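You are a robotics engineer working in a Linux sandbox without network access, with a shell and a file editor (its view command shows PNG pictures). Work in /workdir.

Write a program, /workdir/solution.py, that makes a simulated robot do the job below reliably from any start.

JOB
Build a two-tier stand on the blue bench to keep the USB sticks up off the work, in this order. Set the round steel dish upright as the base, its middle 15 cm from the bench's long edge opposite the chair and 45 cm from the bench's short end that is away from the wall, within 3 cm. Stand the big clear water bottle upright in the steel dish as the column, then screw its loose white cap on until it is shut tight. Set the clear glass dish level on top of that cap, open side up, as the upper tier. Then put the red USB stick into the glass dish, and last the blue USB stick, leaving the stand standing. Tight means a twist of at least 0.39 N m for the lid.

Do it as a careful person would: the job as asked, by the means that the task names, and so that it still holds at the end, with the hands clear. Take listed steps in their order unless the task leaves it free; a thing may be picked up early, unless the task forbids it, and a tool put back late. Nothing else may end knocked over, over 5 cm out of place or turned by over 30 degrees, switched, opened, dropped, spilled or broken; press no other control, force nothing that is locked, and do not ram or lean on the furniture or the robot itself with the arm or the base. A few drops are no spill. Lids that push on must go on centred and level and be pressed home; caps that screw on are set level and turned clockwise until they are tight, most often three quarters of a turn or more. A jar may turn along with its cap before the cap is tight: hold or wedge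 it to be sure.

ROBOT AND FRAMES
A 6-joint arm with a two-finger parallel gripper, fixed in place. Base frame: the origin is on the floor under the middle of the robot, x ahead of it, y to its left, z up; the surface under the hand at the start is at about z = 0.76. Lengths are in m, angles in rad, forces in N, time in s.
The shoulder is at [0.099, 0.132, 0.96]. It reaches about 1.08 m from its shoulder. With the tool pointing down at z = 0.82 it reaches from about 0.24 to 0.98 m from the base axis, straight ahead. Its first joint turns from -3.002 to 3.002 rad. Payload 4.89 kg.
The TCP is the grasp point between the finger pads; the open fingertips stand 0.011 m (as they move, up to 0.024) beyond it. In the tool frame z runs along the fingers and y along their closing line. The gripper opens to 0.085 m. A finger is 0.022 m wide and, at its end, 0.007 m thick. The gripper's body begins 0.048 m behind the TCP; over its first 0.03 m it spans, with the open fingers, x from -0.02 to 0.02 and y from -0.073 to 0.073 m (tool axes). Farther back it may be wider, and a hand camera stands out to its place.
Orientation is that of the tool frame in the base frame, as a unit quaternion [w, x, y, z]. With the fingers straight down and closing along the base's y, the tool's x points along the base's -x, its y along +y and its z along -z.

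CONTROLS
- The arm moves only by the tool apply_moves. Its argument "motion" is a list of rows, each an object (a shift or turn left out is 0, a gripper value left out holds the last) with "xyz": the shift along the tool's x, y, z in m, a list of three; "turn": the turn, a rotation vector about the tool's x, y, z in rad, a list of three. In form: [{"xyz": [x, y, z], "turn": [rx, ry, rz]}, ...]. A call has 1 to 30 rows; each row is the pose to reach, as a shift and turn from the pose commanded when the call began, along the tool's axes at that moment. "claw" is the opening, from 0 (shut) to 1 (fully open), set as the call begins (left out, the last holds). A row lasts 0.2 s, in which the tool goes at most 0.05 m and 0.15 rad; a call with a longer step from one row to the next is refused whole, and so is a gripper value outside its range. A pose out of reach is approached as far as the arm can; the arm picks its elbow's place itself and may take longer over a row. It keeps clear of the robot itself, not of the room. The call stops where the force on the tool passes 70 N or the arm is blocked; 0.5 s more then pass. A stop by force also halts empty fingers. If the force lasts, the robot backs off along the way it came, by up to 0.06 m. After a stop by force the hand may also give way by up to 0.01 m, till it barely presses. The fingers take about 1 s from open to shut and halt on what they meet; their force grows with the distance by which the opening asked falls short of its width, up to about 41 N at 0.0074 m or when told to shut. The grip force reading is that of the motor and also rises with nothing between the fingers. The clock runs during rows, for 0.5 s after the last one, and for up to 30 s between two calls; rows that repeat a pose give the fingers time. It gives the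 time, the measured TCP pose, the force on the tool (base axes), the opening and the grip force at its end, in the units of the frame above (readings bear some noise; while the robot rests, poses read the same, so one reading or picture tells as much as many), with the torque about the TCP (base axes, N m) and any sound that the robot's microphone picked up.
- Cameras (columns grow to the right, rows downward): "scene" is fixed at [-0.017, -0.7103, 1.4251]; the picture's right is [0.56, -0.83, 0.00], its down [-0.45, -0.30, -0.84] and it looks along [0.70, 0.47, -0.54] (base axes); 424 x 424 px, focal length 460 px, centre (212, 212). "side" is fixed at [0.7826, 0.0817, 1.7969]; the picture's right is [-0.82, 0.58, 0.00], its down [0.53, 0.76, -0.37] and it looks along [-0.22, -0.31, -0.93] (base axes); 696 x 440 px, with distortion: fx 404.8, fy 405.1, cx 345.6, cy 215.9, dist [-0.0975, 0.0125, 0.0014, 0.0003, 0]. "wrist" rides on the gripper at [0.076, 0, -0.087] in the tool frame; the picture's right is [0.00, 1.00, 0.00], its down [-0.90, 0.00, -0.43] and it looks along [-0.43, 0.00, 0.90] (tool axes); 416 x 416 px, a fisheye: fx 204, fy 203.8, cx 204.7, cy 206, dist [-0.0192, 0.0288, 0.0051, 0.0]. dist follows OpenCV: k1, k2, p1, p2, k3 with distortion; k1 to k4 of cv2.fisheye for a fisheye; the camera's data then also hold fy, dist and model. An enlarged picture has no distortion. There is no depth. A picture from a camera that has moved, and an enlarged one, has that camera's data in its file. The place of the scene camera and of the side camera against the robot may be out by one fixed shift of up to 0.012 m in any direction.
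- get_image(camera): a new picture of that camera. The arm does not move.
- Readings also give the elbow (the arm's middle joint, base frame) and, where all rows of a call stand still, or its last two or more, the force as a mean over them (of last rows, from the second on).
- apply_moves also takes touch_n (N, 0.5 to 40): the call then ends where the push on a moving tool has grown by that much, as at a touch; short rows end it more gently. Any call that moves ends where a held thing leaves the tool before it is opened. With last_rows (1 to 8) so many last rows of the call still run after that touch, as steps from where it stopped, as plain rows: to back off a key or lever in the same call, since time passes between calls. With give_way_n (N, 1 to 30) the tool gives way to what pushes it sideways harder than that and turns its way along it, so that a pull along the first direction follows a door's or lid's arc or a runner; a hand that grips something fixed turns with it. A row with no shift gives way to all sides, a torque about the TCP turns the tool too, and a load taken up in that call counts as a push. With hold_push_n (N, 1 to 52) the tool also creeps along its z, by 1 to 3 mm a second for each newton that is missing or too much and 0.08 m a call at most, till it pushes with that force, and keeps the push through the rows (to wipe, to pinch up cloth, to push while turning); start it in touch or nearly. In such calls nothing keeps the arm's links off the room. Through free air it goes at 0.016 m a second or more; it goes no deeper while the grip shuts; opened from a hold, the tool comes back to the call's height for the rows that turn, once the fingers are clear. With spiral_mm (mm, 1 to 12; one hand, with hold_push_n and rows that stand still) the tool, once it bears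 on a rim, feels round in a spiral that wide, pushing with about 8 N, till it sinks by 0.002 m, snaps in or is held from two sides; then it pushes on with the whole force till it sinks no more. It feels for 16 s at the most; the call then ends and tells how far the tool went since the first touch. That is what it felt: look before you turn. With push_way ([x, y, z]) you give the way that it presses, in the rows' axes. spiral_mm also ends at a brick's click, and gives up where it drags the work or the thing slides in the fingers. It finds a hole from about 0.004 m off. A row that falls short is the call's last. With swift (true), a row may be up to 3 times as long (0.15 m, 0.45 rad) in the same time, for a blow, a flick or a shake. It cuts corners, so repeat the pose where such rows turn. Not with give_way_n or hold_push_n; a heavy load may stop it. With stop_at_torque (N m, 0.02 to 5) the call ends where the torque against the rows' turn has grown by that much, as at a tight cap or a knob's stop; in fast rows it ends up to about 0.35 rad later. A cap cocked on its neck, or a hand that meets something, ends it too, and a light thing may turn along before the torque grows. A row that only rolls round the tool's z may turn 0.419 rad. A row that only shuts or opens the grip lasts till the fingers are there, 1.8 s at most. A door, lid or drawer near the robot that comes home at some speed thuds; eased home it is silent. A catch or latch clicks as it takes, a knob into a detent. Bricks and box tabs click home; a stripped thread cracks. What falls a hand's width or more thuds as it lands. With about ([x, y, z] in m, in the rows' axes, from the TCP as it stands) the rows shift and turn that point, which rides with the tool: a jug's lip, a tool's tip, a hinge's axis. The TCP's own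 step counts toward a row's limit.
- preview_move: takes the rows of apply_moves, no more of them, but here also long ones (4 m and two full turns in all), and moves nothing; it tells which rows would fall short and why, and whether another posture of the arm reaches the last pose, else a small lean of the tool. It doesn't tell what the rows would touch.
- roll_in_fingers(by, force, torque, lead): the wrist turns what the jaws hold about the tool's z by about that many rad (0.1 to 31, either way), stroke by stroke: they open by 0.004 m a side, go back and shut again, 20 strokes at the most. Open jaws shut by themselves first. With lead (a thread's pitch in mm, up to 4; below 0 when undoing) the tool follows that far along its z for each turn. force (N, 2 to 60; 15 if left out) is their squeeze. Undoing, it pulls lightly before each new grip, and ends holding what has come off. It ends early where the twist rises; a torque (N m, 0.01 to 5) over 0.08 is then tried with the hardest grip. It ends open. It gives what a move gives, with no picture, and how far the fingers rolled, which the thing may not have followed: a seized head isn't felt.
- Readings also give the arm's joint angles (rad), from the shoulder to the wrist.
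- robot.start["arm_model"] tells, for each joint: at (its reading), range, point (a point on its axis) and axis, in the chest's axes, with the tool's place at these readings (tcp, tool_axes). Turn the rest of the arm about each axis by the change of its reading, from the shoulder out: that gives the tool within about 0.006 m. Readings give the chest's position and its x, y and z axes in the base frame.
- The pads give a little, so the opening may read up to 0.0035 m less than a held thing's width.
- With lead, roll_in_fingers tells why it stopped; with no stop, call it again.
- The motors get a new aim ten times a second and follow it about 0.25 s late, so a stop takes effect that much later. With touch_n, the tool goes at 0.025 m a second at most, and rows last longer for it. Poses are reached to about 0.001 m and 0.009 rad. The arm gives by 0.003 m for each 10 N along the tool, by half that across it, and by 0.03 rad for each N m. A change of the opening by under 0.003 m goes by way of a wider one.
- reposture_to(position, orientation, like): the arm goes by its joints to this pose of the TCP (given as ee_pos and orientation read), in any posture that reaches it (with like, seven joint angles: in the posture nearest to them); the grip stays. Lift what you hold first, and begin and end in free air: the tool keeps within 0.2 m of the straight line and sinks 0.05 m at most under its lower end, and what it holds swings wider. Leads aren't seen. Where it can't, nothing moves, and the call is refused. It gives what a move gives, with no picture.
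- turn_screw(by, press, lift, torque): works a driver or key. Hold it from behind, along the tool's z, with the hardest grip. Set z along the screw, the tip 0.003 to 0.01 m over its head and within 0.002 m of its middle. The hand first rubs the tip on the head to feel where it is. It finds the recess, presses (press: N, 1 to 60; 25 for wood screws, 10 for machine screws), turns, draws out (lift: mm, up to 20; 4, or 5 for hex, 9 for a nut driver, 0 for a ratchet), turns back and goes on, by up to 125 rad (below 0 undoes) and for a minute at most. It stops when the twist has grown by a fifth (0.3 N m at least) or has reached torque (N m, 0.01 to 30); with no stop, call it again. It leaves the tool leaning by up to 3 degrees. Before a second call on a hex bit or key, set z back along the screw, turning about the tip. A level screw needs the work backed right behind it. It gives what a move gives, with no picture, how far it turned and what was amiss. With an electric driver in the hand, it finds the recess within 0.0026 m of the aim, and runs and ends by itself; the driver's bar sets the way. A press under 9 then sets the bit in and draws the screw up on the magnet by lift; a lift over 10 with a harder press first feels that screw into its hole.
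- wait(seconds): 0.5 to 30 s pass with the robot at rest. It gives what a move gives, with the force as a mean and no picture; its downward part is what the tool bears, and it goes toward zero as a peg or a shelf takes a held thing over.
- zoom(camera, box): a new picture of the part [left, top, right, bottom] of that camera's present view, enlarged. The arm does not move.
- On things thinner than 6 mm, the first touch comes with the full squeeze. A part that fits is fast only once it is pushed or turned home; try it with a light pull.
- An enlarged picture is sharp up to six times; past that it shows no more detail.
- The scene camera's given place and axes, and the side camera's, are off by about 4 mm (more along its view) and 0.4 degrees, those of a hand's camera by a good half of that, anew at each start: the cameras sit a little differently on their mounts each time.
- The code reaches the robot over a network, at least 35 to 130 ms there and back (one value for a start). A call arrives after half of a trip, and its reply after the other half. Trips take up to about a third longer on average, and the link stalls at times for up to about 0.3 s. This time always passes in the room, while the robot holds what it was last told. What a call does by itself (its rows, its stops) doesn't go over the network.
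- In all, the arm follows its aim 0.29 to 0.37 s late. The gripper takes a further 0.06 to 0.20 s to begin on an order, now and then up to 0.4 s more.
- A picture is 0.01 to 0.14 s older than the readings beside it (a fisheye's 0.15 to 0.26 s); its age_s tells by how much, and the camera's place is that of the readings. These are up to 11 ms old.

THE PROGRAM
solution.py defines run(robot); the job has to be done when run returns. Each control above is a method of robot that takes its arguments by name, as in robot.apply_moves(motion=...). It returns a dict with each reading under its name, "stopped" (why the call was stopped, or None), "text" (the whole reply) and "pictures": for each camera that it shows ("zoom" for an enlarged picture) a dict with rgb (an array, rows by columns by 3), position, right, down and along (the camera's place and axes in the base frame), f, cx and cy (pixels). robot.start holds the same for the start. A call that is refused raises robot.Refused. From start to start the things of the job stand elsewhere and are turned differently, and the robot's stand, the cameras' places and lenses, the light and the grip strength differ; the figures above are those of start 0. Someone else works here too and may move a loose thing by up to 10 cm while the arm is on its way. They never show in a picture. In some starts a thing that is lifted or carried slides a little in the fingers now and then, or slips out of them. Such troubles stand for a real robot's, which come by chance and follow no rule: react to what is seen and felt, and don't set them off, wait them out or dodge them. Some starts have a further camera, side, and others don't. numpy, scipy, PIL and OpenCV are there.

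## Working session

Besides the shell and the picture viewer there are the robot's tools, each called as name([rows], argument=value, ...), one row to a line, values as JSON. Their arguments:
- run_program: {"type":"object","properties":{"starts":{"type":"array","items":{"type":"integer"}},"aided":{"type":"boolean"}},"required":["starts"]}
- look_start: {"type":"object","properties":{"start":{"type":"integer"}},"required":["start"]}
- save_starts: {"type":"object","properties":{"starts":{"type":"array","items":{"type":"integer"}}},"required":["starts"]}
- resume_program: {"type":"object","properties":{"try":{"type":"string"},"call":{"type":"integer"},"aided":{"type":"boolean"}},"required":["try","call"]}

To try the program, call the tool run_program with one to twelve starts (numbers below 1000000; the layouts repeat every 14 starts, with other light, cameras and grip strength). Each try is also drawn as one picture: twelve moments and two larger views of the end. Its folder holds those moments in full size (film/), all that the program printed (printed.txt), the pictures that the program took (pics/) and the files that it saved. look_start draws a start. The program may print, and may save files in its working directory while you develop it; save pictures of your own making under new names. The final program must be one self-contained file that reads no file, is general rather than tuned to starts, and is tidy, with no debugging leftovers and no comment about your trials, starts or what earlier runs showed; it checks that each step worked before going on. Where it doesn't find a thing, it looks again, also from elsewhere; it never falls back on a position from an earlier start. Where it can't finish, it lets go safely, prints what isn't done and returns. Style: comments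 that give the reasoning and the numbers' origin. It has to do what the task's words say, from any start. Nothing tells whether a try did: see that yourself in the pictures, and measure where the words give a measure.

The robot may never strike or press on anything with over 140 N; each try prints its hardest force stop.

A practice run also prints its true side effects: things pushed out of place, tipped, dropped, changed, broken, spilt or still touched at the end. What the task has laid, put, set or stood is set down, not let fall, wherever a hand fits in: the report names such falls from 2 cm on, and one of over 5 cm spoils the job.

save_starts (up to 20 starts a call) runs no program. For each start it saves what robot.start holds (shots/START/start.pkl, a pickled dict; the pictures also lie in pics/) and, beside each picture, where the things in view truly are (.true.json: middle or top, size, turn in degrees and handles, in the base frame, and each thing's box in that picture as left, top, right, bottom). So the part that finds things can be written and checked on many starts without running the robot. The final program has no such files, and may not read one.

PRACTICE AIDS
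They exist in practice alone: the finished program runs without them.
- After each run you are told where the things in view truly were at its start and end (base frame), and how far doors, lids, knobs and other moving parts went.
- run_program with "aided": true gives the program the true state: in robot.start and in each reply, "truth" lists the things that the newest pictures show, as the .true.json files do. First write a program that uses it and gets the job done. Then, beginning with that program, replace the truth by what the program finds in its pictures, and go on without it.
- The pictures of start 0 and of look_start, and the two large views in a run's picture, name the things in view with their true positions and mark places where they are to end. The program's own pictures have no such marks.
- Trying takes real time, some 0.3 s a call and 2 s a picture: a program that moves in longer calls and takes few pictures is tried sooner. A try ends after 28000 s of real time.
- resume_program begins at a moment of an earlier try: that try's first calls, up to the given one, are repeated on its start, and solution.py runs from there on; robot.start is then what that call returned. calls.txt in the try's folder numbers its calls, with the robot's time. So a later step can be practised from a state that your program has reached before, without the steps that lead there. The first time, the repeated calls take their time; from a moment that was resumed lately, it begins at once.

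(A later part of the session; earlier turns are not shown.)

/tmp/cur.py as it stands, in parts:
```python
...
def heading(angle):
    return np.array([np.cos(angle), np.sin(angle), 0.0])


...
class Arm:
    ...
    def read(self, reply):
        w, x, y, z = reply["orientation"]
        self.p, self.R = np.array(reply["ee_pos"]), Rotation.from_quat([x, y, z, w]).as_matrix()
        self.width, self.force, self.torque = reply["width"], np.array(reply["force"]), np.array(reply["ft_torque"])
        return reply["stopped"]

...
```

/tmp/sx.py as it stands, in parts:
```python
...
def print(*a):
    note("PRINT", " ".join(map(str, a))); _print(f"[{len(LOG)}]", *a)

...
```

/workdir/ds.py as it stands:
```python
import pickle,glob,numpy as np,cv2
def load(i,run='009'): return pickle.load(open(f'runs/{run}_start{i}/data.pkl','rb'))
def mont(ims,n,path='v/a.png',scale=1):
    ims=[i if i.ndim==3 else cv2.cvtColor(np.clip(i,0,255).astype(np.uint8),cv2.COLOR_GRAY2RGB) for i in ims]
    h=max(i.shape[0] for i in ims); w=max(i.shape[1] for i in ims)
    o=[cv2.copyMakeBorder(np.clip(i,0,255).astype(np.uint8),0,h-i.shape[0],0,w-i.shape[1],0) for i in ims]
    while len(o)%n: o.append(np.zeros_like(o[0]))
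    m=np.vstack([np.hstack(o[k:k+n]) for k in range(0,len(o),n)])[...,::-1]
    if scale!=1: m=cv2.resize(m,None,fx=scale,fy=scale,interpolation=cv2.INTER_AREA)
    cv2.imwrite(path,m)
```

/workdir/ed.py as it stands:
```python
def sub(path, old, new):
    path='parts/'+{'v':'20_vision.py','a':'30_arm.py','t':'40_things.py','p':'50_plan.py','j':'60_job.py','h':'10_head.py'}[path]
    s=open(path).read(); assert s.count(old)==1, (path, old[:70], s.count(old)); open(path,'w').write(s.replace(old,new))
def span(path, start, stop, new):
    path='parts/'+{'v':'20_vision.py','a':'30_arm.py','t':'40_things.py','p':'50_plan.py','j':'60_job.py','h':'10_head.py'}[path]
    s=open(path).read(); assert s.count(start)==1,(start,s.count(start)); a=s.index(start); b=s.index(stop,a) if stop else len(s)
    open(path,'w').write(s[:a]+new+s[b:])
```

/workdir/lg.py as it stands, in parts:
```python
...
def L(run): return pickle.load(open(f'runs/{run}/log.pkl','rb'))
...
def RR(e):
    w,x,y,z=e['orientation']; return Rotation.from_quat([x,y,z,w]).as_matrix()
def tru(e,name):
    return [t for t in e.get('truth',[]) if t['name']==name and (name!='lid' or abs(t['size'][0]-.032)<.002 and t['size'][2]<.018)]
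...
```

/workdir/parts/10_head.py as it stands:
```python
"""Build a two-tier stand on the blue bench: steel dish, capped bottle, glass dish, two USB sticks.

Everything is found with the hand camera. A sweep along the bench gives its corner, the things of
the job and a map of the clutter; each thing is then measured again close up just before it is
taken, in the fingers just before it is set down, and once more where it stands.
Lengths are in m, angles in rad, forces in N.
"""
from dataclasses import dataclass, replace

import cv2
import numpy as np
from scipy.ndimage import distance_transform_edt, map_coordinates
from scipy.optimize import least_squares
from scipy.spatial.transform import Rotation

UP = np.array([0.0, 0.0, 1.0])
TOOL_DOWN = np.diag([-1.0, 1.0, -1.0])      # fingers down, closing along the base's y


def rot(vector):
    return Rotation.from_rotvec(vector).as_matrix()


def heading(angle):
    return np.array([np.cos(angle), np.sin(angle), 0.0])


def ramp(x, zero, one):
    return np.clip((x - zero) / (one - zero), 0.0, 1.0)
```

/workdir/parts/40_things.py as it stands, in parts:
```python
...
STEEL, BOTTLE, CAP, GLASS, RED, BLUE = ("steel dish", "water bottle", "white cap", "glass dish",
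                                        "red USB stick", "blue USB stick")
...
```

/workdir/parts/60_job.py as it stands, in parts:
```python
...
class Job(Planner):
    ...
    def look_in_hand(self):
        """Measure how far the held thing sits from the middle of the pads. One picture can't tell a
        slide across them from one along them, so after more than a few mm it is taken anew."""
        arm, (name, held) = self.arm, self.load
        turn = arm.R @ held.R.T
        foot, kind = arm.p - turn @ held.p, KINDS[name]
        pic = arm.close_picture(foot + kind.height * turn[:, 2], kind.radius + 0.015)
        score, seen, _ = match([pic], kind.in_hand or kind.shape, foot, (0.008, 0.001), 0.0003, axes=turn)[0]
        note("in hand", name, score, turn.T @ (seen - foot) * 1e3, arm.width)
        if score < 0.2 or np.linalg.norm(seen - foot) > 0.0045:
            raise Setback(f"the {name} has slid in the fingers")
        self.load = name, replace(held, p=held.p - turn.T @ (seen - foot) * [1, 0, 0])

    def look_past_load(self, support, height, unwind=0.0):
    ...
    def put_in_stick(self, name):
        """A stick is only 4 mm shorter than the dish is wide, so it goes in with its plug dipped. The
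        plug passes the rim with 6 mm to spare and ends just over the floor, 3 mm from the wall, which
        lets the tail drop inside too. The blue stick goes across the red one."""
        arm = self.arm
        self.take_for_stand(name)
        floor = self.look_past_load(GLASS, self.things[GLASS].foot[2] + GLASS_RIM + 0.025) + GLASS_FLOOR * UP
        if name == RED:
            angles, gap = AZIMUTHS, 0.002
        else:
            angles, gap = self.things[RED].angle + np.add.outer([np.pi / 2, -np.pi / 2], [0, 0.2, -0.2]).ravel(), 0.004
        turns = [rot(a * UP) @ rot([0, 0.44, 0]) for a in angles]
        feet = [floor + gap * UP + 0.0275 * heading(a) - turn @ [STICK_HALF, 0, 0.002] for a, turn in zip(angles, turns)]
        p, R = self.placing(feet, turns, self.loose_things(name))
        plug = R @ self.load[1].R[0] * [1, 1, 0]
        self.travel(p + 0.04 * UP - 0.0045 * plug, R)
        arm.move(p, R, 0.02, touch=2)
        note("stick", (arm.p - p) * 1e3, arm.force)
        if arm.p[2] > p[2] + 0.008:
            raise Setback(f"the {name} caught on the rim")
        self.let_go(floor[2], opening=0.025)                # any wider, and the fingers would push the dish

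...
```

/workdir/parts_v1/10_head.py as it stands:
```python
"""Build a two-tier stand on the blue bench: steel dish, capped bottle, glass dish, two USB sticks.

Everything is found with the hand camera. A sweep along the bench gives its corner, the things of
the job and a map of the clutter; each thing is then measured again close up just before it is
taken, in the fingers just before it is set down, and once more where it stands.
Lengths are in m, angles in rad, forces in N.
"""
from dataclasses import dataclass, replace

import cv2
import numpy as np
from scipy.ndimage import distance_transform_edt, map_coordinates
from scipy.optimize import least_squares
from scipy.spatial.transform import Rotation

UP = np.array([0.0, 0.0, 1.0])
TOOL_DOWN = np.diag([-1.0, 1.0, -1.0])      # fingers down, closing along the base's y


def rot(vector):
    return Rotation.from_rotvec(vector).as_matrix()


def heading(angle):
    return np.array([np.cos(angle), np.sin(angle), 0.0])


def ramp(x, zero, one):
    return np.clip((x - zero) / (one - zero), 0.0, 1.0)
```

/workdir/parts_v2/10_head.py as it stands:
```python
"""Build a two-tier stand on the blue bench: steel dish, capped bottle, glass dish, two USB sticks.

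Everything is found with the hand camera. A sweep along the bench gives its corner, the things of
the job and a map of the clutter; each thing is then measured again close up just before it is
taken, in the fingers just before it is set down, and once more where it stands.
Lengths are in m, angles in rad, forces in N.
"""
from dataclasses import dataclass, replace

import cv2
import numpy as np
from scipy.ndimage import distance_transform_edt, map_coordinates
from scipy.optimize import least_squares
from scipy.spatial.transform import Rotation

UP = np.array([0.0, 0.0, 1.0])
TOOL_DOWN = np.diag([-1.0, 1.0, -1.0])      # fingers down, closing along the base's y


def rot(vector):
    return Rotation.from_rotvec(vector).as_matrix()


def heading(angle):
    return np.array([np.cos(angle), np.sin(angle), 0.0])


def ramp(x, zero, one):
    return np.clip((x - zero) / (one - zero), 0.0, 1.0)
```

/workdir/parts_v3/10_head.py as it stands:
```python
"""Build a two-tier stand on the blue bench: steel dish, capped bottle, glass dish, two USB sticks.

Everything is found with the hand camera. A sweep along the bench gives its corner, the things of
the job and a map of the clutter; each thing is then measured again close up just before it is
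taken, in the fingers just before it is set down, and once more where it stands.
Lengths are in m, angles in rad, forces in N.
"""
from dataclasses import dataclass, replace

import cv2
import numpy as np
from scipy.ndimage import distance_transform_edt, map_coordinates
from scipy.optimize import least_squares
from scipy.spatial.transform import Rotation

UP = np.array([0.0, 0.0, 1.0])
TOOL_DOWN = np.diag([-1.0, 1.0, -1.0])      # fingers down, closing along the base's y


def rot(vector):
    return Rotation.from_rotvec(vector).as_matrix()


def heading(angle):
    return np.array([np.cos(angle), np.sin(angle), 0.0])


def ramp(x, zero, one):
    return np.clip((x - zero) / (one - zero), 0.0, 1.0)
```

run_program(starts=[42,43,46,47,48,49,50,51,52,53,54,55], aided=true)

```text
start 42: the program ran to its end; ended at 476 s after 263 calls; force stops 0; side effects: none; picture: runs/029_start42/film.png
truly, at the start (base frame, m): steel parts dish middle [0.713, -0.139, 0.768], turned -83.0 degrees; bare bench strip top [0.69, -0.6, 0.76], turned 90.0 degrees; distilled water bottle middle [0.764, 0.024, 0.854], turned -66.0 degrees; glass dish middle [0.616, -0.594, 0.775], turned -82.0 degrees; lid middle [0.67, 0.17, 0.768], turned 90.0 degrees; usb stick middle [0.682, 0.089, 0.764], turned -91.0 degrees; usb stick middle [0.79, -0.262, 0.764], turned 78.0 degrees
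truly, at the end (base frame, m): steel parts dish middle [0.709, -0.096, 0.768], turned -85.0 degrees; bare bench strip top [0.69, -0.6, 0.76], turned 90.0 degrees; distilled water bottle middle [0.71, -0.096, 0.858], turned -56.0 degrees; glass dish middle [0.712, -0.094, 0.97], turned -97.0 degrees; lid middle [0.711, -0.096, 0.947], turned 171.0 degrees; usb stick middle [0.712, -0.094, 0.964], turned -15.0 degrees; usb stick middle [0.711, -0.093, 0.973], turned 84.0 degrees
truly, parts that move: soldering station dial turns from 0 (shut) to 240 (open) degrees: 0 at the start, 0 to 0 on the way, 0 at the end; battery test button slides from 0 (shut) to 2 (open) mm: -0 at the start, -0 to -0 on the way, -0 at the end; straight tweezers leg turns from 0 (shut) to 2 (open) degrees: -0 at the start, -0 to -0 on the way, -0 at the end
[263] The stand is built.

start 43: the program ran to its end; ended at 454 s after 255 calls; force stops 0; side effects: none; picture: runs/029_start43/film.png
truly, at the start (base frame, m): steel parts dish middle [0.736, -0.241, 0.768], turned -86.0 degrees; bare bench strip top [0.74, -0.65, 0.76], turned 90.0 degrees; distilled water bottle middle [0.765, -0.048, 0.854], turned -165.0 degrees; glass dish middle [0.658, -0.651, 0.775], turned 55.0 degrees; lid middle [0.72, 0.12, 0.768], turned 90.0 degrees; usb stick middle [0.653, 0.148, 0.764], turned 92.0 degrees; usb stick middle [0.768, -0.375, 0.764], turned 162.0 degrees
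truly, at the end (base frame, m): steel parts dish middle [0.758, -0.148, 0.768], turned -71.0 degrees; bare bench strip top [0.74, -0.65, 0.76], turned 90.0 degrees; distilled water bottle middle [0.758, -0.15, 0.858], turned -149.0 degrees; glass dish middle [0.758, -0.148, 0.97], turned 42.0 degrees; lid middle [0.758, -0.15, 0.947], turned -77.0 degrees; usb stick middle [0.757, -0.148, 0.964], turned 165.0 degrees; usb stick middle [0.757, -0.147, 0.973], turned 82.0 degrees
truly, parts that move: soldering station dial turns from 0 (shut) to 240 (open) degrees: 0 at the start, 0 to 0 on the way, 0 at the end; battery test button slides from 0 (shut) to 2 (open) mm: -0 at the start, -0 to -0 on the way, -0 at the end; soldering station power switch turns from -12 (shut) to 12 (open) degrees: -12 at the start, -12 to -12 on the way, -12 at the end; straight tweezers leg turns from 0 (shut) to 2 (open) degrees: -0 at the start, -0 to -0 on the way, -0 at the end
[255] The stand is built.

start 46: the program ran to its end; ended at 487 s after 264 calls; force stops 0; side effects: none; picture: runs/029_start46/film.png
truly, at the start (base frame, m): steel parts dish middle [0.742, -0.086, 0.768], turned 48.0 degrees; bare bench strip top [0.79, -0.6, 0.76], turned 90.0 degrees; distilled water bottle middle [0.693, 0.098, 0.854], turned -71.0 degrees; glass dish middle [0.823, -0.626, 0.775], turned -104.0 degrees; lid middle [0.77, 0.17, 0.768], turned 90.0 degrees; usb stick middle [0.691, 0.246, 0.764], turned 82.0 degrees; usb stick middle [0.829, -0.342, 0.764], turned -9.0 degrees
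truly, at the end (base frame, m): steel parts dish middle [0.809, -0.096, 0.768], turned 47.0 degrees; bare bench strip top [0.79, -0.6, 0.76], turned 90.0 degrees; distilled water bottle middle [0.811, -0.099, 0.858], turned -60.0 degrees; glass dish middle [0.813, -0.1, 0.97], turned -89.0 degrees; lid middle [0.811, -0.099, 0.947], turned -82.0 degrees; usb stick middle [0.813, -0.1, 0.964], turned 165.0 degrees; usb stick middle [0.813, -0.1, 0.973], turned 62.0 degrees
truly, parts that move: battery test button slides from 0 (shut) to 2 (open) mm: -0 at the start, -0 to -0 on the way, -0 at the end; soldering station dial turns from 0 (shut) to 240 (open) degrees: 0 at the start, 0 to 0 on the way, 0 at the end; soldering station power switch turns from -12 (shut) to 12 (open) degrees: -12 at the start, -12 to -12 on the way, -12 at the end; straight tweezers leg turns from 0 (shut) to 2 (open) degrees: -0 at the start, -0 to -0 on the way, -0 at the end
[264] The stand is built.

start 47: the program ran to its end; ended at 512 s after 289 calls; force stops 0; side effects: none; picture: runs/029_start47/film.png
truly, at the start (base frame, m): steel parts dish middle [0.693, -0.499, 0.768], turned 177.0 degrees; bare bench strip top [0.79, -0.65, 0.76], turned 90.0 degrees; distilled water bottle middle [0.872, -0.032, 0.854], turned 166.0 degrees; glass dish middle [0.785, -0.637, 0.775], turned 81.0 degrees; lid middle [0.77, 0.12, 0.768], turned 90.0 degrees; usb stick middle [0.744, -0.031, 0.764], turned 79.0 degrees; usb stick middle [0.883, -0.174, 0.764], turned 96.0 degrees
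truly, at the end (base frame, m): steel parts dish middle [0.809, -0.149, 0.768], turned 178.0 degrees; bare bench strip top [0.79, -0.65, 0.76], turned 90.0 degrees; distilled water bottle middle [0.811, -0.151, 0.858], turned -178.0 degrees; glass dish middle [0.812, -0.151, 0.97], turned 97.0 degrees; lid middle [0.811, -0.151, 0.947], turned -122.0 degrees; usb stick middle [0.812, -0.151, 0.964], turned 151.0 degrees; usb stick middle [0.812, -0.151, 0.973], turned 50.0 degrees
truly, parts that move: battery test button slides from 0 (shut) to 2 (open) mm: -0 at the start, -0 to -0 on the way, -0 at the end; soldering station dial turns from 0 (shut) to 240 (open) degrees: 0 at the start, 0 to 0 on the way, 0 at the end; soldering station power switch turns from -12 (shut) to 12 (open) degrees: -12 at the start, -12 to -12 on the way, -12 at the end; straight tweezers leg turns from 0 (shut) to 2 (open) degrees: -0 at the start, -0 to -0 on the way, -0 at the end
[107] set the steel dish as the base: the fingers missed the steel dish
[289] The stand is built.

start 48: the program ran to its end; ended at 483 s after 268 calls; force stops 0; side effects: none; picture: runs/029_start48/film.png
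truly, at the start (base frame, m): steel parts dish middle [0.697, -0.175, 0.768], turned 111.0 degrees; bare bench strip top [0.74, -0.55, 0.76], turned 90.0 degrees; distilled water bottle middle [0.84, 0.08, 0.854], turned 17.0 degrees; glass dish middle [0.678, -0.388, 0.775], turned -20.0 degrees; lid middle [0.72, 0.22, 0.768], turned 90.0 degrees; usb stick middle [0.764, 0.206, 0.764], turned 78.0 degrees; usb stick middle [0.853, -0.187, 0.764], turned 1.0 degrees
truly, at the end (base frame, m): steel parts dish middle [0.759, -0.05, 0.768], turned 125.0 degrees; bare bench strip top [0.74, -0.55, 0.76], turned 90.0 degrees; distilled water bottle middle [0.76, -0.05, 0.858], turned -7.0 degrees; glass dish middle [0.762, -0.051, 0.97], turned -35.0 degrees; lid middle [0.76, -0.05, 0.947], turned -75.0 degrees; usb stick middle [0.762, -0.051, 0.964], turned 25.0 degrees; usb stick middle [0.763, -0.051, 0.973], turned -55.0 degrees
truly, parts that move: battery test button slides from 0 (shut) to 2 (open) mm: -0 at the start, -0 to -0 on the way, -0 at the end; soldering station dial turns from 0 (shut) to 240 (open) degrees: 0 at the start, 0 to 0 on the way, 0 at the end; soldering station power switch turns from -12 (shut) to 12 (open) degrees: -12 at the start, -12 to -12 on the way, -12 at the end; straight tweezers leg turns from 0 (shut) to 2 (open) degrees: -0 at the start, -0 to -0 on the way, -0 at the end
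[268] The stand is built.

start 49: the program ran to its end; ended at 493 s after 281 calls; force stops 0; side effects: none; picture: runs/029_start49/film.png
truly, at the start (base frame, m): steel parts dish middle [0.642, -0.335, 0.768], turned 1.0 degrees; bare bench strip top [0.74, -0.6, 0.76], turned 90.0 degrees; distilled water bottle middle [0.711, 0.013, 0.854], turned 8.0 degrees; glass dish middle [0.71, -0.458, 0.775], turned -92.0 degrees; lid middle [0.72, 0.17, 0.768], turned 90.0 degrees; usb stick middle [0.636, 0.039, 0.764], turned -72.0 degrees; usb stick middle [0.748, -0.199, 0.764], turned -129.0 degrees
truly, at the end (base frame, m): steel parts dish middle [0.758, -0.096, 0.768], turned 16.0 degrees; bare bench strip top [0.74, -0.6, 0.76], turned 90.0 degrees; distilled water bottle middle [0.759, -0.097, 0.858], turned 7.0 degrees; glass dish middle [0.759, -0.099, 0.97], turned -92.0 degrees; lid middle [0.759, -0.097, 0.947], turned -109.0 degrees; usb stick middle [0.76, -0.099, 0.964], turned -46.0 degrees; usb stick middle [0.759, -0.099, 0.973], turned -147.0 degrees
truly, parts that move: soldering station dial turns from 0 (shut) to 240 (open) degrees: 0 at the start, 0 to 0 on the way, 0 at the end; battery test button slides from 0 (shut) to 2 (open) mm: -0 at the start, -0 to -0 on the way, -0 at the end; soldering station power switch turns from -12 (shut) to 12 (open) degrees: -12 at the start, -12 to -12 on the way, -12 at the end; straight tweezers leg turns from 0 (shut) to 2 (open) degrees: -0 at the start, -0 to -0 on the way, -0 at the end
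[281] The stand is built.

start 50: the program ran to its end; ended at 556 s after 297 calls; force stops 0; side effects: none; picture: runs/029_start50/film.png
truly, at the start (base frame, m): steel parts dish middle [0.792, -0.121, 0.768], turned -123.0 degrees; bare bench strip top [0.74, -0.6, 0.76], turned 90.0 degrees; distilled water bottle middle [0.824, 0.012, 0.854], turned 72.0 degrees; glass dish middle [0.688, -0.343, 0.775], turned 16.0 degrees; lid middle [0.72, 0.17, 0.768], turned 90.0 degrees; usb stick middle [0.69, 0.24, 0.764], turned 104.0 degrees; usb stick middle [0.849, -0.409, 0.764], turned -61.0 degrees
truly, at the end (base frame, m): steel parts dish middle [0.76, -0.097, 0.768], turned -125.0 degrees; bare bench strip top [0.74, -0.6, 0.76], turned 90.0 degrees; distilled water bottle middle [0.761, -0.099, 0.858], turned 65.0 degrees; glass dish middle [0.761, -0.1, 0.97], turned 17.0 degrees; lid middle [0.761, -0.099, 0.947], turned -9.0 degrees; usb stick middle [0.761, -0.1, 0.964], turned 166.0 degrees; usb stick middle [0.762, -0.1, 0.973], turned -93.0 degrees
truly, parts that move: soldering station dial turns from 0 (shut) to 240 (open) degrees: 0 at the start, 0 to 0 on the way, 0 at the end; battery test button slides from 0 (shut) to 2 (open) mm: -0 at the start, -0 to -0 on the way, -0 at the end; soldering station power switch turns from -12 (shut) to 12 (open) degrees: -12 at the start, -12 to -12 on the way, -12 at the end; straight tweezers leg turns from 0 (shut) to 2 (open) degrees: -0 at the start, -0 to -0 on the way, -0 at the end
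[215] put the red stick in: it slipped out of the fingers
[297] The stand is built.

start 51: the program ran to its end; ended at 527 s after 289 calls; force stops 0; side effects: none; picture: runs/029_start51/film.png
truly, at the start (base frame, m): steel parts dish middle [0.669, -0.365, 0.768], turned 6.0 degrees; bare bench strip top [0.74, -0.6, 0.76], turned 90.0 degrees; distilled water bottle middle [0.738, 0.011, 0.854], turned -123.0 degrees; glass dish middle [0.814, -0.645, 0.775], turned 175.0 degrees; lid middle [0.72, 0.17, 0.768], turned 90.0 degrees; usb stick middle [0.648, -0.1, 0.764], turned -72.0 degrees; usb stick middle [0.688, -0.127, 0.764], turned 92.0 degrees; lid middle [0.92, -0.335, 0.878], turned 100.0 degrees
truly, at the end (base frame, m): steel parts dish middle [0.759, -0.097, 0.768], turned 34.0 degrees; bare bench strip top [0.74, -0.6, 0.76], turned 90.0 degrees; distilled water bottle middle [0.761, -0.099, 0.858], turned -171.0 degrees; glass dish middle [0.762, -0.099, 0.97], turned 175.0 degrees; lid middle [0.761, -0.099, 0.947], turned -81.0 degrees; usb stick middle [0.762, -0.099, 0.964], turned -29.0 degrees; usb stick middle [0.762, -0.1, 0.973], turned 49.0 degrees; lid middle [0.92, -0.335, 0.878], turned 100.0 degrees
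truly, parts that move: soldering station dial turns from 0 (shut) to 240 (open) degrees: 0 at the start, 0 to 0 on the way, 0 at the end; battery test button slides from 0 (shut) to 2 (open) mm: -0 at the start, -0 to -0 on the way, -0 at the end; soldering station power switch turns from -12 (shut) to 12 (open) degrees: -12 at the start, -12 to -12 on the way, -12 at the end; straight tweezers leg turns from 0 (shut) to 2 (open) degrees: -0 at the start, -0 to -0 on the way, -0 at the end
[289] The stand is built.

start 52: the program ran to its end; ended at 492 s after 277 calls; force stops 0; side effects: none; picture: runs/029_start52/film.png
truly, at the start (base frame, m): steel parts dish middle [0.607, -0.27, 0.768], turned -117.0 degrees; bare bench strip top [0.69, -0.6, 0.76], turned 90.0 degrees; distilled water bottle middle [0.784, 0.223, 0.854], turned 46.0 degrees; glass dish middle [0.697, -0.54, 0.775], turned 48.0 degrees; lid middle [0.67, 0.17, 0.768], turned 90.0 degrees; usb stick middle [0.715, 0.133, 0.764], turned -91.0 degrees; usb stick middle [0.755, -0.357, 0.764], turned 144.0 degrees
truly, at the end (base frame, m): steel parts dish middle [0.708, -0.096, 0.768], turned -104.0 degrees; bare bench strip top [0.69, -0.6, 0.76], turned 90.0 degrees; distilled water bottle middle [0.709, -0.097, 0.858], turned 64.0 degrees; glass dish middle [0.71, -0.097, 0.97], turned 49.0 degrees; lid middle [0.709, -0.097, 0.947], turned 25.0 degrees; usb stick middle [0.711, -0.098, 0.964], turned -14.0 degrees; usb stick middle [0.709, -0.097, 0.973], turned 90.0 degrees
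truly, parts that move: soldering station dial turns from 0 (shut) to 240 (open) degrees: 0 at the start, 0 to 0 on the way, 0 at the end; soldering station power switch turns from -12 (shut) to 12 (open) degrees: -12 at the start, -12 to -12 on the way, -12 at the end; battery test button slides from 0 (shut) to 2 (open) mm: -0 at the start, -0 to -0 on the way, -0 at the end; straight tweezers leg turns from 0 (shut) to 2 (open) degrees: -0 at the start, -0 to -0 on the way, -0 at the end
[137] screw the cap on: it slipped out of the fingers
[277] The stand is built.

start 53: the program ran to its end; ended at 519 s after 284 calls; force stops 0; side effects: none; picture: runs/029_start53/film.png
truly, at the start (base frame, m): steel parts dish middle [0.751, -0.337, 0.768], turned 85.0 degrees; bare bench strip top [0.74, -0.65, 0.76], turned 90.0 degrees; distilled water bottle middle [0.823, 0.126, 0.854], turned 138.0 degrees; glass dish middle [0.85, -0.534, 0.775], turned 4.0 degrees; lid middle [0.72, 0.12, 0.768], turned 90.0 degrees; usb stick middle [0.66, 0.111, 0.764], turned -66.0 degrees; usb stick middle [0.734, -0.236, 0.764], turned -172.0 degrees
truly, at the end (base frame, m): steel parts dish middle [0.759, -0.147, 0.768], turned 98.0 degrees; bare bench strip top [0.74, -0.65, 0.76], turned 90.0 degrees; distilled water bottle middle [0.761, -0.148, 0.858], turned 72.0 degrees; glass dish middle [0.766, -0.15, 0.97], turned -17.0 degrees; lid middle [0.761, -0.148, 0.947], turned -99.0 degrees; usb stick middle [0.767, -0.15, 0.964], turned -34.0 degrees; usb stick middle [0.767, -0.15, 0.973], turned -132.0 degrees
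truly, parts that move: soldering station dial turns from 0 (shut) to 240 (open) degrees: 0 at the start, 0 to 0 on the way, 0 at the end; battery test button slides from 0 (shut) to 2 (open) mm: -0 at the start, -0 to -0 on the way, -0 at the end; soldering station power switch turns from -12 (shut) to 12 (open) degrees: -12 at the start, -12 to -12 on the way, -12 at the end; straight tweezers leg turns from 0 (shut) to 2 (open) degrees: -0 at the start, -0 to -0 on the way, -0 at the end
[103] set the steel dish as the base: the fingers missed the steel dish
[284] The stand is built.

start 54: the program ran to its end; ended at 511 s after 285 calls; force stops 0; side effects: none; picture: runs/029_start54/film.png
truly, at the start (base frame, m): steel parts dish middle [0.725, -0.171, 0.768], turned 121.0 degrees; bare bench strip top [0.74, -0.55, 0.76], turned 90.0 degrees; distilled water bottle middle [0.792, 0.152, 0.854], turned -119.0 degrees; glass dish middle [0.8, -0.589, 0.775], turned -34.0 degrees; lid middle [0.72, 0.22, 0.768], turned 90.0 degrees; usb stick middle [0.63, -0.037, 0.764], turned -68.0 degrees; usb stick middle [0.849, -0.189, 0.764], turned 146.0 degrees
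truly, at the end (base frame, m): steel parts dish middle [0.757, -0.049, 0.768], turned 135.0 degrees; bare bench strip top [0.74, -0.55, 0.76], turned 90.0 degrees; distilled water bottle middle [0.756, -0.052, 0.858], turned -122.0 degrees; glass dish middle [0.756, -0.053, 0.97], turned -45.0 degrees; lid middle [0.756, -0.052, 0.947], turned -101.0 degrees; usb stick middle [0.756, -0.053, 0.964], turned -30.0 degrees; usb stick middle [0.755, -0.052, 0.973], turned -132.0 degrees
truly, parts that move: soldering station dial turns from 0 (shut) to 240 (open) degrees: 0 at the start, 0 to 0 on the way, 0 at the end; battery test button slides from 0 (shut) to 2 (open) mm: -0 at the start, -0 to -0 on the way, -0 at the end; soldering station power switch turns from -12 (shut) to 12 (open) degrees: -12 at the start, -12 to -12 on the way, -12 at the end; straight tweezers leg turns from 0 (shut) to 2 (open) degrees: -0 at the start, -0 to -0 on the way, -0 at the end
[196] set the glass dish on the cap: the glass dish is no longer where it was
[285] The stand is built.

start 55: the program ran to its end; ended at 520 s after 289 calls; force stops 0; side effects: none; picture: runs/029_start55/film.png
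truly, at the start (base frame, m): steel parts dish middle [0.833, -0.332, 0.768], turned 97.0 degrees; bare bench strip top [0.74, -0.6, 0.76], turned 90.0 degrees; distilled water bottle middle [0.651, 0.225, 0.854], turned -1.0 degrees; glass dish middle [0.728, -0.557, 0.775], turned 169.0 degrees; lid middle [0.72, 0.17, 0.768], turned 90.0 degrees; usb stick middle [0.633, 0.017, 0.764], turned 68.0 degrees; usb stick middle [0.67, -0.12, 0.764], turned 158.0 degrees
truly, at the end (base frame, m): steel parts dish middle [0.758, -0.096, 0.768], turned 96.0 degrees; bare bench strip top [0.74, -0.6, 0.76], turned 90.0 degrees; distilled water bottle middle [0.76, -0.098, 0.858], turned -18.0 degrees; glass dish middle [0.76, -0.099, 0.97], turned 153.0 degrees; lid middle [0.76, -0.098, 0.947], turned -95.0 degrees; usb stick middle [0.76, -0.099, 0.964], turned 149.0 degrees; usb stick middle [0.76, -0.099, 0.973], turned -132.0 degrees
truly, parts that move: soldering station dial turns from 0 (shut) to 240 (open) degrees: 0 at the start, 0 to 0 on the way, 0 at the end; battery test button slides from 0 (shut) to 2 (open) mm: -0 at the start, -0 to -0 on the way, -0 at the end; soldering station power switch turns from -12 (shut) to 12 (open) degrees: -12 at the start, -12 to -12 on the way, -12 at the end; straight tweezers leg turns from 0 (shut) to 2 (open) degrees: -0 at the start, -0 to -0 on the way, -0 at the end
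[289] The stand is built.
```

```bash
cd /workdir; sed -n '/STEP set the steel/,/STEP stand/p' runs/029_start47/notes.txt | cut -c1-170 | tail -22; echo; sed -n '/STEP set the steel/,/STEP stand/p' runs/029_start53/notes.txt | cut -c1-170| head -14; echo; sed -n '/STEP set the glass/,$p' runs/029_start53/notes.txt | grep -v route | cut -c1-150
```

```text
[77] STEP set the steel dish as the base
[81] search blue USB stick 0.7752 [0.8842,-0.1739,0.7597] 1.7115 tick0.78 tick0.36 tick0.36 edge0.46 edge0.46 edge0.37
[81] grasp blue USB stick 1.1439 0.
[86] measure blue USB stick 0.8171 [0.8821,-0.1736,0.7597] 1.6771
[89] shut blue USB stick 0.018
[90] route [0.8836,-0.1736,0.0409] [0.8836,-0.1736,0.0409] [0.8343,-0.2686,0.041] [0.8093,-0.327,0.046] [0.8093,-0.327,0.046] 0.
[94] touch [-0.2113,0.0693,0.2] [-0.1,-0.4,0.6] [0.01,-0.01,0.]
[99] search steel dish 0.9546 [0.693,-0.499,0.7597] 0. dish0.95 dish0.25 dish0.22
[99] grasp steel dish 0.028 0.
[103] measure steel dish 0.88 [0.6931,-0.4983,0.7597] 0.
[106] shut steel dish 0.0001
[107] PRINT set the steel dish as the base: the fingers missed the steel dish
[108] STEP set the steel dish as the base
[111] search steel dish 0.9451 [0.7635,-0.5111,0.7597] 0. dish0.95 dish0.34 dish0.26
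[111] grasp steel dish 0.038 0.
[114] measure steel dish 0.8698 [0.7632,-0.5108,0.7597] 0.
[117] shut steel dish 0.005
[118] route [0.7237,-0.5349,0.0445] [0.7237,-0.5349,0.0445] [0.8021,-0.4465,0.0695] [0.7769,-0.1792,0.0495] [0.7769,-0.1792,0.0495] 63.
[122] touch [-0.0886,-0.6611,-0.5] [-0.3,-0.9,0.2] [-0.03,-0.01,0.02]
[127] measure steel dish 0.9597 [0.8085,-0.1487,0.7597] 0.
[127] STEP stand the bottle in it

[75] STEP set the steel dish as the base
[78] search blue USB stick 0.7656 [0.734,-0.2353,0.7599] 3.3122 tick0.77 tick0.35 tick0.34 edge0.42 edge0.35 edge0.33
[78] grasp blue USB stick 0.5371 0.
[82] measure blue USB stick 0.8469 [0.7347,-0.236,0.7599] 3.2825
[85] shut blue USB stick 0.018
[86] route [0.7361,-0.2358,0.0413] [0.7361,-0.2358,0.0413] [0.6794,-0.3309,0.0665] [0.6694,-0.4175,0.0465] [0.6694,-0.4175,0.0465] 95.
[90] touch [0.5788,-0.7847,0.] [0.1,-0.7,-0.7] [0.01,-0.03,0.02]
[95] search steel dish 0.9494 [0.7506,-0.3372,0.7599] 0. dish0.95 dish0.26 dish0.26
[95] grasp steel dish 0.0284 0.
[99] measure steel dish 0.8668 [0.7508,-0.3368,0.7599] 0.
[102] shut steel dish 0.0002
[103] PRINT set the steel dish as the base: the fingers missed the steel dish
[104] STEP set the steel dish as the base
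[107] search steel dish 0.9356 [0.7439,-0.4116,0.7599] 0. dish0.94 dish0.27 dish0.18

[200] STEP set the glass dish on the cap
[203] search glass dish 0.6567 [0.8501,-0.5338,0.7599] 0. dish0.66 dish0.36 dish0.28
[203] grasp glass dish 0.398 0.2793
[206] measure glass dish 0.7147 [0.8494,-0.5338,0.7599] 0.
[209] shut glass dish 0.0692
[213] measure white cap 0.7867 [0.7612,-0.1482,0.9394] 0.
[215] in hand glass dish 0.3628 [1.0154,-0.6189,-0.] 0.0692
[220] touch [0.6417,0.001,26.5] [-0.1,0.4,0.2] [-0.02,0.01,-0.03]
[225] measure glass dish 0.9353 [0.7628,-0.1487,0.9554] 0.
[225] STEP put the red stick in
[229] search red USB stick 0.9328 [0.6601,0.1108,0.7599] 5.1447 tick0.93 tick0.32 tick0.25 edge0.41 edge0.29 edge0.26
[229] grasp red USB stick 0.0696 0.
[233] measure red USB stick 0.9336 [0.6598,0.111,0.7599] 5.1395
[236] shut red USB stick 0.0179
[244] measure glass dish 0.9121 [0.7629,-0.1487,0.9554] 0.
[246] in hand red USB stick 0.8542 [0.289,0.0402,0.] 0.0179
[248] stick [0.7896,0.5148,-0.2751] [-0.7,-0.5,0.5]
[253] measure glass dish 0.9138 [0.7666,-0.1496,0.9554] 0.
[253] share 0.6922 0.0001
[253] STEP put the blue stick in
[256] search blue USB stick 0.7713 [0.6682,-0.4195,0.7599] 3.1112 tick0.77 tick0.26 tick0.23 edge0.41 edge0.25 edge0.22
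[256] grasp blue USB stick 0.0507 0.
[260] measure blue USB stick 0.872 [0.6679,-0.4187,0.7599] 3.145
[263] shut blue USB stick 0.018
[271] measure glass dish 0.9264 [0.7668,-0.1499,0.9554] 0.
[273] in hand blue USB stick 0.5201 [0.3961,-0.0296,-0.] 0.018
[277] stick [-0.4004,0.0544,-0.0779] [0.3,-0.5,1.8]
[282] measure glass dish 0.8577 [0.7667,-0.1499,0.9554] 0.
[282] share 0.1921 0.7147
[284] PRINT The stand is built.
```

```bash
cd /workdir && python lg.py 029_start53 244 253 UG | cut -c1-330; cat > t16.py <<'EOF'
import sys,glob,os,re,numpy as np
for run in sorted(glob.glob('runs/028_*')+glob.glob('runs/029_*')):
    N=open(f'{run}/notes.txt').read().splitlines()
    P=[np.array(eval(l.split()[5])) for l in N if 'measure glass' in l and eval(l.split()[5])[2]>.9]
    C=[np.array(eval(l.split()[5])) for l in N if 'measure white cap' in l and eval(l.split()[5])[2]>.9][-1]
    print(run[5:],[round(float(np.linalg.norm((p-C)[:2])*1e3),1) for p in P],[l.split()[2:] for l in N if '] stick' in l])
EOF
python t16.py
```

```text
244 zoom 0 {'camera': 'wrist','box': [127,31,281,185]} tNone pNone FNone MNone wNone  |usb [0.834,-0.189,1.015] -30.0 0 |usb [0.668,-0.419,0.764] -180.0 0 |gla [0.763,-0.149,0.97] -11.0 0
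245 apply 1 {} t440.8 p[0.8336,-0.1884,1.0367] F[0.7,-0.7,0.1] M[-0.02,0.0,0.02] w0.0179  |usb [0.834,-0.189,1.015] -30.0 0 |usb [0.668,-0.419,0.764] -180.0 0 |gla [0.763,-0.149,0.97] -11.0 0
246 zoom 0 {'camera': 'wrist','box': [135,174,275,314]} tNone pNone FNone MNone wNone  |usb [0.834,-0.189,1.015] -30.0 0 |usb [0.668,-0.419,0.764] -180.0 0 |gla [0.763,-0.149,0.97] -11.0 0
247 apply 8 {} t443.6 p[0.7697,-0.1539,1.0356] F[0.0,0.2,-0.2] M[0.0,-0.03,-0.03] w0.0179  |usb [0.762,-0.149,1.016] -30.0 26 |usb [0.668,-0.419,0.764] -180.0 0 |gla [0.763,-0.149,0.97] -11.0 0
248 apply 11 {'touch_n': 2} t446.6 p[0.7735,-0.1538,0.9954] F[-0.7,-0.5,0.5] M[0.03,0.02,0.0] w0.0179  |usb [0.765,-0.149,0.976] -30.0 25 |usb [0.668,-0.419,0.764] -180.0 0 |gla [0.763,-0.149,0.97] -11.0 0
249 apply 1 {'claw': 0.29411764705882354} t448.4 p[0.7735,-0.1539,0.9954] F[-0.4,-0.1,0.2] M[0.0,0.0,0.02] w0.025  |usb [0.767,-0.15,0.964] -34.0 0 |usb [0.668,-0.419,0.764] -180.0 0 |gla [0.766,-0.15,0.97] -17.0 0
250 apply 9 {} t450.9 p[0.7688,-0.1524,1.0452] F[0.6,-0.6,-0.1] M[0.0,-0.01,-0.05] w0.025  |usb [0.767,-0.15,0.964] -34.0 0 |usb [0.668,-0.419,0.764] -180.0 0 |gla [0.766,-0.15,0.97] -17.0 0
251 apply 8 {} t453.4 p[0.8283,-0.1865,1.07] F[-0.2,-0.6,-1.2] M[0.02,-0.01,0.01] w0.025  |usb [0.767,-0.15,0.964] -34.0 0 |usb [0.668,-0.419,0.764] -180.0 0 |gla [0.766,-0.15,0.97] -17.0 0
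252 apply 1 {} t454.4 p[0.8283,-0.1866,1.0699] F[-0.5,0.5,-0.1] M[0.0,-0.03,0.02] w0.025  |usb [0.767,-0.15,0.964] -34.0 0 |usb [0.668,-0.419,0.764] -180.0 0 |gla [0.766,-0.15,0.97] -17.0 0
253 zoom 0 {'camera': 'wrist','box': [126,37,284,195]} tNone pNone FNone MNone wNone  |usb [0.767,-0.15,0.964] -34.0 0 |usb [0.668,-0.419,0.764] -180.0 0 |gla [0.766,-0.15,0.97] -17.0 0
028_start32 [1.5, 1.6, 1.6, 1.4, 1.7] [['[-0.4999,-0.1415,0.9636]', '[-0.1,0.1,0.2]'], ['[0.1529,-1.5405,-0.4083]', '[0.8,1.6,1.1]']]
028_start33 [0.4, 0.4, 0.5, 0.2, 0.4] [['[-0.0755,0.0516,0.2023]', '[0.,0.3,-0.7]'], ['[0.4771,-0.0492,-0.3837]', '[0.1,0.,0.9]']]
028_start34 [1.2, 1.0, 1.3, 1.6, 1.3] [['[0.2256,-0.2547,0.1308]', '[-0.1,0.,0.2]'], ['[-0.3615,-0.1993,0.5019]', '[-1.,0.1,-0.6]']]
028_start35 [1.3, 1.1, 1.3, 0.8, 1.4] [['[-0.3556,-0.4701,-0.1307]', '[0.3,0.,0.5]'], ['[0.3793,0.0231,-0.0353]', '[-1.2,-0.6,0.2]']]
028_start36 [1.6, 1.6, 1.6, 1.4, 1.9] [['[-0.4477,0.0397,0.5179]', '[0.6,-0.4,0.1]'], ['[-0.0196,-0.1155,0.7106]', '[0.6,0.,-0.3]']]
028_start37 [2.1, 2.0, 2.0, 2.1, 1.7] [['[-0.4107,-0.4195,-0.2686]', '[-0.6,0.3,-0.5]'], ['[-0.0636,-0.1239,-0.1601]', '[0.8,0.,1.1]']]
028_start38 [2.4, 2.3, 2.3, 2.3, 2.6] [['[-0.0438,0.1422,1.1772]', '[-0.4,-0.2,0.]'], ['[0.4275,-0.0942,1.7315]', '[-0.3,0.2,1.6]']]
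028_start39 [1.2, 1.1, 1.1, 1.1, 1.4] [['[0.0144,-0.5309,-0.3176]', '[-0.4,-0.2,0.5]'], ['[-0.0535,0.2294,0.1054]', '[0.5,0.6,-0.9]']]
028_start40 [0.7, 0.7, 0.6, 0.8, 0.4] [['[0.343,0.4249,-0.0081]', '[0.1,0.4,0.5]'], ['[0.3886,-0.0682,-0.5882]', '[-0.1,0.1,-0.2]']]
028_start41 [1.4, 1.0, 1.3, 1.6, 1.4] [['[-0.269,-0.0066,-0.8438]', '[0.5,-0.5,0.3]'], ['[-0.0829,-0.6782,0.0135]', '[-0.3,0.2,-0.1]']]
028_start44 [1.8, 2.1, 2.2, 2.1, 2.1] [['[-0.4885,-0.2013,-0.4435]', '[0.5,-0.1,-0.2]'], ['[0.6956,0.7029,0.0364]', '[0.7,0.9,0.9]']]
028_start45 [1.2, 1.4, 1.3, 1.5, 1.5] [['[0.5196,0.4114,0.2746]', '[0.1,-0.1,-0.5]'], ['[0.2469,-0.2291,0.2103]', '[-0.1,0.,0.2]']]
029_start42 [0.9, 0.7, 0.7, 0.7, 2.6] [['[-0.4919,0.6748,0.1689]', '[-0.7,0.1,-0.8]'], ['[0.9559,1.5027,-0.5326]', '[0.1,-1.,1.]']]
029_start43 [1.3, 1.4, 1.3, 1.7, 2.4] [['[-0.8333,0.6163,-0.3417]', '[-0.4,-0.6,0.6]'], ['[-1.5606,0.1971,0.2709]', '[0.,-1.3,0.6]']]
029_start46 [3.1, 3.1, 2.9, 3.2, 3.0] [['[0.3041,0.1911,0.2788]', '[0.3,-0.9,0.3]'], ['[-0.772,-0.2241,0.7541]', '[-0.5,0.2,0.6]']]
029_start47 [1.2, 0.9, 0.7, 0.7, 0.5] [['[-0.1149,-0.5784,-0.372]', '[-0.2,1.6,0.5]'], ['[0.2046,0.2079,-1.1057]', '[0.7,-0.3,0.4]']]
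029_start48 [2.4, 2.2, 2.8, 3.2, 3.0] [['[0.5442,0.4476,-0.5094]', '[-0.7,0.,-0.2]'], ['[0.1961,0.6601,0.2108]', '[-0.7,0.7,0.2]']]
029_start49 [2.2, 2.1, 2.2, 2.5, 2.1] [['[0.2545,-0.2974,-0.2479]', '[-0.2,-0.3,-0.3]'], ['[-0.3817,-0.0229,0.3685]', '[0.1,0.2,-0.1]']]
029_start50 [1.3, 1.2, 1.1, 1.2, 0.9, 1.6] [['[-0.4538,-1.0177,-0.7003]', '[-0.3,-0.2,0.8]'], ['[0.0982,-1.0956,0.6938]', '[0.3,0.6,0.]']]
029_start51 [1.2, 1.3, 1.4, 1.4, 1.4] [['[0.7793,0.639,-0.2079]', '[0.1,1.3,-0.5]'], ['[-0.4958,-0.0715,-0.0693]', '[0.4,-0.3,0.9]']]
029_start52 [1.0, 0.6, 0.7, 1.0, 0.7] [['[-0.3401,0.4517,-0.6885]', '[0.1,0.4,-0.1]'], ['[0.1242,-0.0599,0.0509]', '[0.,-0.2,0.7]']]
029_start53 [1.7, 1.8, 5.6, 5.9, 5.8] [['[0.7896,0.5148,-0.2751]', '[-0.7,-0.5,0.5]'], ['[-0.4004,0.0544,-0.0779]', '[0.3,-0.5,1.8]']]
029_start54 [1.4, 1.3, 0.9, 1.1, 1.1] [['[-0.6209,-0.1175,0.173]', '[0.2,-1.,-0.1]'], ['[0.0614,0.203,0.5835]', '[0.8,0.5,0.2]']]
029_start55 [1.9, 2.4, 1.1, 1.4, 1.3] [['[0.1041,0.2455,0.478]', '[0.7,-0.2,-0.1]'], ['[0.0478,0.436,0.7358]', '[0.4,1.3,0.2]']]
```

```bash
cd /workdir && cat > t15.py <<'EOF'
import sys,glob,os,re,numpy as np
from lg import L,tru,RR
np.set_printoptions(linewidth=200,precision=1,suppress=True)
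rows=[]
for run in sorted(os.path.basename(d) for d in glob.glob('runs/028_*')+glob.glob('runs/029_*')):
    N=open(f'runs/{run}/notes.txt').read().splitlines(); D=L(run)['log']
    for l in N:
        if 'in hand' in l and ('USB' in l or 'glass' in l):
            k=int(l[1:l.index(']')]); e=D[k-1]; mv=[x for x in D[:k] if 'ee_pos' in x][-1]; R=RR(mv)
            ts=sorted(tru(e,'usb stick' if 'USB' in l else 'glass dish'),key=lambda t:np.linalg.norm(np.array(t['centre'])-mv['ee_pos']))
            t=ts[0]; rel=R.T@(np.array(t['centre'])-mv['ee_pos'])*1e3
            meas=eval(l.split()[-2])[0]; pitch=np.degrees(np.arccos(-R[2,2]))
            sgn=np.sign(R[:2,0]@[np.cos(np.radians(t['yaw'])),np.sin(np.radians(t['yaw']))]) if 'USB' in l else -1
            rows.append((l.split()[3],pitch,sgn,meas*sgn,rel[0],rel[2],float(l.split()[-3])))
for n in ('red','blue','glass'):
  for s in (1,-1):
    r=np.array([x[1:] for x in rows if x[0]==n and x[1]<3 and x[2]==s])
    if len(r): print(n,s,len(r),'\n meas',r[:,2],'\n true',r[:,3],'\n z   ',r[:,4],'\n err mean %.2f sd %.2f; true sd %.2f'%((r[:,2]-r[:,3]).mean(),(r[:,2]-r[:,3]).std(),r[:,3].std()))
EOF
python t15.py
```

```text
red 1 9 
 meas [ 0.  -0.5 -1.6 -0.6 -2.3 -1.8 -0.4  1.4 -0.6] 
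 true [ 0.8  0.8 -0.6  0.7 -0.6 -0.7 -0.1  0.3  0.2] 
 z    [22.6 20.6 19.8 20.4 19.8 21.  20.8 21.6 20.7] 
 err mean -0.79 sd 0.79; true sd 0.58
red -1 15 
 meas [-2.3 -1.3  0.5  0.4  0.5 -1.1 -0.7 -1.3 -1.9  0.1  0.3 -0.9 -1.2 -0.3 -0.2] 
 true [-1.5 -0.3 -0.   1.   0.6  0.  -0.1 -1.1 -0.9  0.   0.7  0.4 -1.  -0.7  0.9] 
 z    [20.5 21.  23.  20.  19.7 20.6 20.8 20.3 19.8 21.8 20.1 21.3 22.2 21.7 22.2] 
 err mean -0.49 sd 0.54; true sd 0.75
blue 1 11 
 meas [-0.5  2.8 -0.9 -1.8 -0.2 -1.4 -0.  -1.7 -0.5  0.4 -0.6] 
 true [ 0.1  1.3  0.9  0.3  0.7 -0.7  0.9  0.1  1.1  0.7  1.4] 
 z    [21.2 21.3 21.7 21.3 21.7 20.1 20.9 21.1 22.  19.5 20.3] 
 err mean -1.06 sd 0.97; true sd 0.60
blue -1 7 
 meas [-0.2  0.2 -0.   1.   0.6 -0.3  0.5] 
 true [0.7 1.4 0.5 2.  0.4 0.6 1.3] 
 z    [22.2 20.9 19.7 19.8 21.7 20.  21.1] 
 err mean -0.74 sd 0.43; true sd 0.54
glass -1 12 
 meas [ 0.2  1.7  0.9 -0.7  0.6 -1.1  2.   2.2  1.6  1.3  0.5  0.5] 
 true [-0.8  0.4 -0.4 -1.8 -0.5 -1.3  1.1  0.2  0.3  0.9 -0.1 -0.3] 
 z    [7.8 7.1 6.1 7.8 7.3 6.4 6.7 6.5 6.2 6.4 6.4 6.5] 
 err mean 1.00 sd 0.46; true sd 0.80/workdir/t15.py:12: RuntimeWarning: invalid value encountered in arccos
  meas=eval(l.split()[-2])[0]; pitch=np.degrees(np.arccos(-R[2,2]))
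```

```bash
cd /workdir && python - <<'EOF'
from ed import *
sub('j','''        self.load = name, replace(held, p=held.p - turn.T @ (seen - foot) * [1, 0, 0])
''','''        slide = (seen - foot) @ turn[:, 0]
        if name != CAP:                                     # without the cap's sharp edge, up to 1 mm is noise
            slide -= np.clip(slide / 2, -0.001, 0.001)
        self.load = name, replace(held, p=held.p - [slide, 0, 0])
''')
sub('j','0.0275 * heading(a)','0.0263 * heading(a)')
sub('j','''plug passes the rim with 6 mm to spare and ends just over the floor, 3 mm from the wall, which
        lets the tail drop inside too. The blue stick goes across the red one."""''','''plug passes the rim with 6 mm to spare and ends just over the floor, with the stick's middle
        over the dish's, so that it drops flat. The blue stick goes across the red one."""''')
sub('j','0.0045 * plug','0.003 * plug')
EOF
python - <<'EOF'
import glob,pickle,numpy as np,sys
sys.path.insert(0,'/workdir')
from lg import RR
np.set_printoptions(precision=3,suppress=True,linewidth=200)
for d in sorted(glob.glob('/workdir/runs/029_*')):
    s=pickle.load(open(d+'/log.pkl','rb'))['start']; w=s['pictures']['wrist']; R=RR(s)
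    print(d[-7:],R.T@(np.array(w['position'])-s['ee_pos']),R.T@np.array(w['along']),w['rgb'].shape,round(w['f']),w.get('model'),np.array(s['chest position']),np.array(s['ee_pos']),list(s['pictures']))
EOF
```

```text
start42 [ 0.076 -0.001 -0.087] [-0.429  0.001  0.903] (416, 416, 3) 204 fisheye [-0.   -0.    0.96] [ 0.356 -0.404  1.162] ['scene', 'wrist', 'side']
start43 [ 0.077 -0.001 -0.088] [-0.429  0.     0.903] (416, 416, 3) 204 fisheye [ 0.   -0.    0.96] [ 0.543 -0.138  1.153] ['scene', 'wrist', 'side']
start46 [ 0.077 -0.001 -0.088] [-0.43   0.001  0.903] (416, 416, 3) 204 fisheye [ 0.   -0.    0.96] [0.524 0.199 1.088] ['scene', 'wrist', 'side']
start47 [ 0.076 -0.001 -0.087] [-0.431  0.     0.902] (416, 416, 3) 204 fisheye [-0.    0.    0.96] [ 0.56  -0.005  1.178] ['scene', 'wrist', 'side']
start48 [ 0.075 -0.001 -0.088] [-0.431  0.     0.902] (416, 416, 3) 204 fisheye [0.   0.   0.96] [ 0.554 -0.086  1.138] ['scene', 'wrist', 'side']
start49 [ 0.076  0.001 -0.088] [-0.431 -0.     0.903] (416, 416, 3) 204 fisheye [0.   0.   0.96] [ 0.423 -0.27   1.096] ['scene', 'wrist', 'side']
start50 [ 0.075  0.001 -0.088] [-0.431 -0.001  0.902] (416, 416, 3) 204 fisheye [-0.    0.    0.96] [ 0.399 -0.321  1.169] ['scene', 'wrist', 'side']
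start51 [ 0.076  0.001 -0.088] [-0.431  0.001  0.902] (416, 416, 3) 204 fisheye [-0.   -0.    0.96] [ 0.553 -0.317  1.136] ['scene', 'wrist', 'side']
start52 [ 0.075  0.001 -0.087] [-0.429  0.001  0.903] (416, 416, 3) 204 fisheye [ 0.   -0.    0.96] [ 0.56  -0.017  1.152] ['scene', 'wrist', 'side']
start53 [ 0.075 -0.001 -0.088] [-0.43   0.     0.903] (416, 416, 3) 204 fisheye [ 0.   -0.    0.96] [0.409 0.199 1.126] ['scene', 'wrist', 'side']
start54 [ 0.076 -0.001 -0.088] [-0.43  -0.003  0.903] (416, 416, 3) 204 fisheye [0.   0.   0.96] [ 0.433 -0.153  1.085] ['scene', 'wrist', 'side']
start55 [ 0.074  0.    -0.088] [-0.431  0.     0.902] (416, 416, 3) 204 fisheye [0.   0.   0.96] [ 0.49  -0.272  1.185] ['scene', 'wrist', 'side']
```

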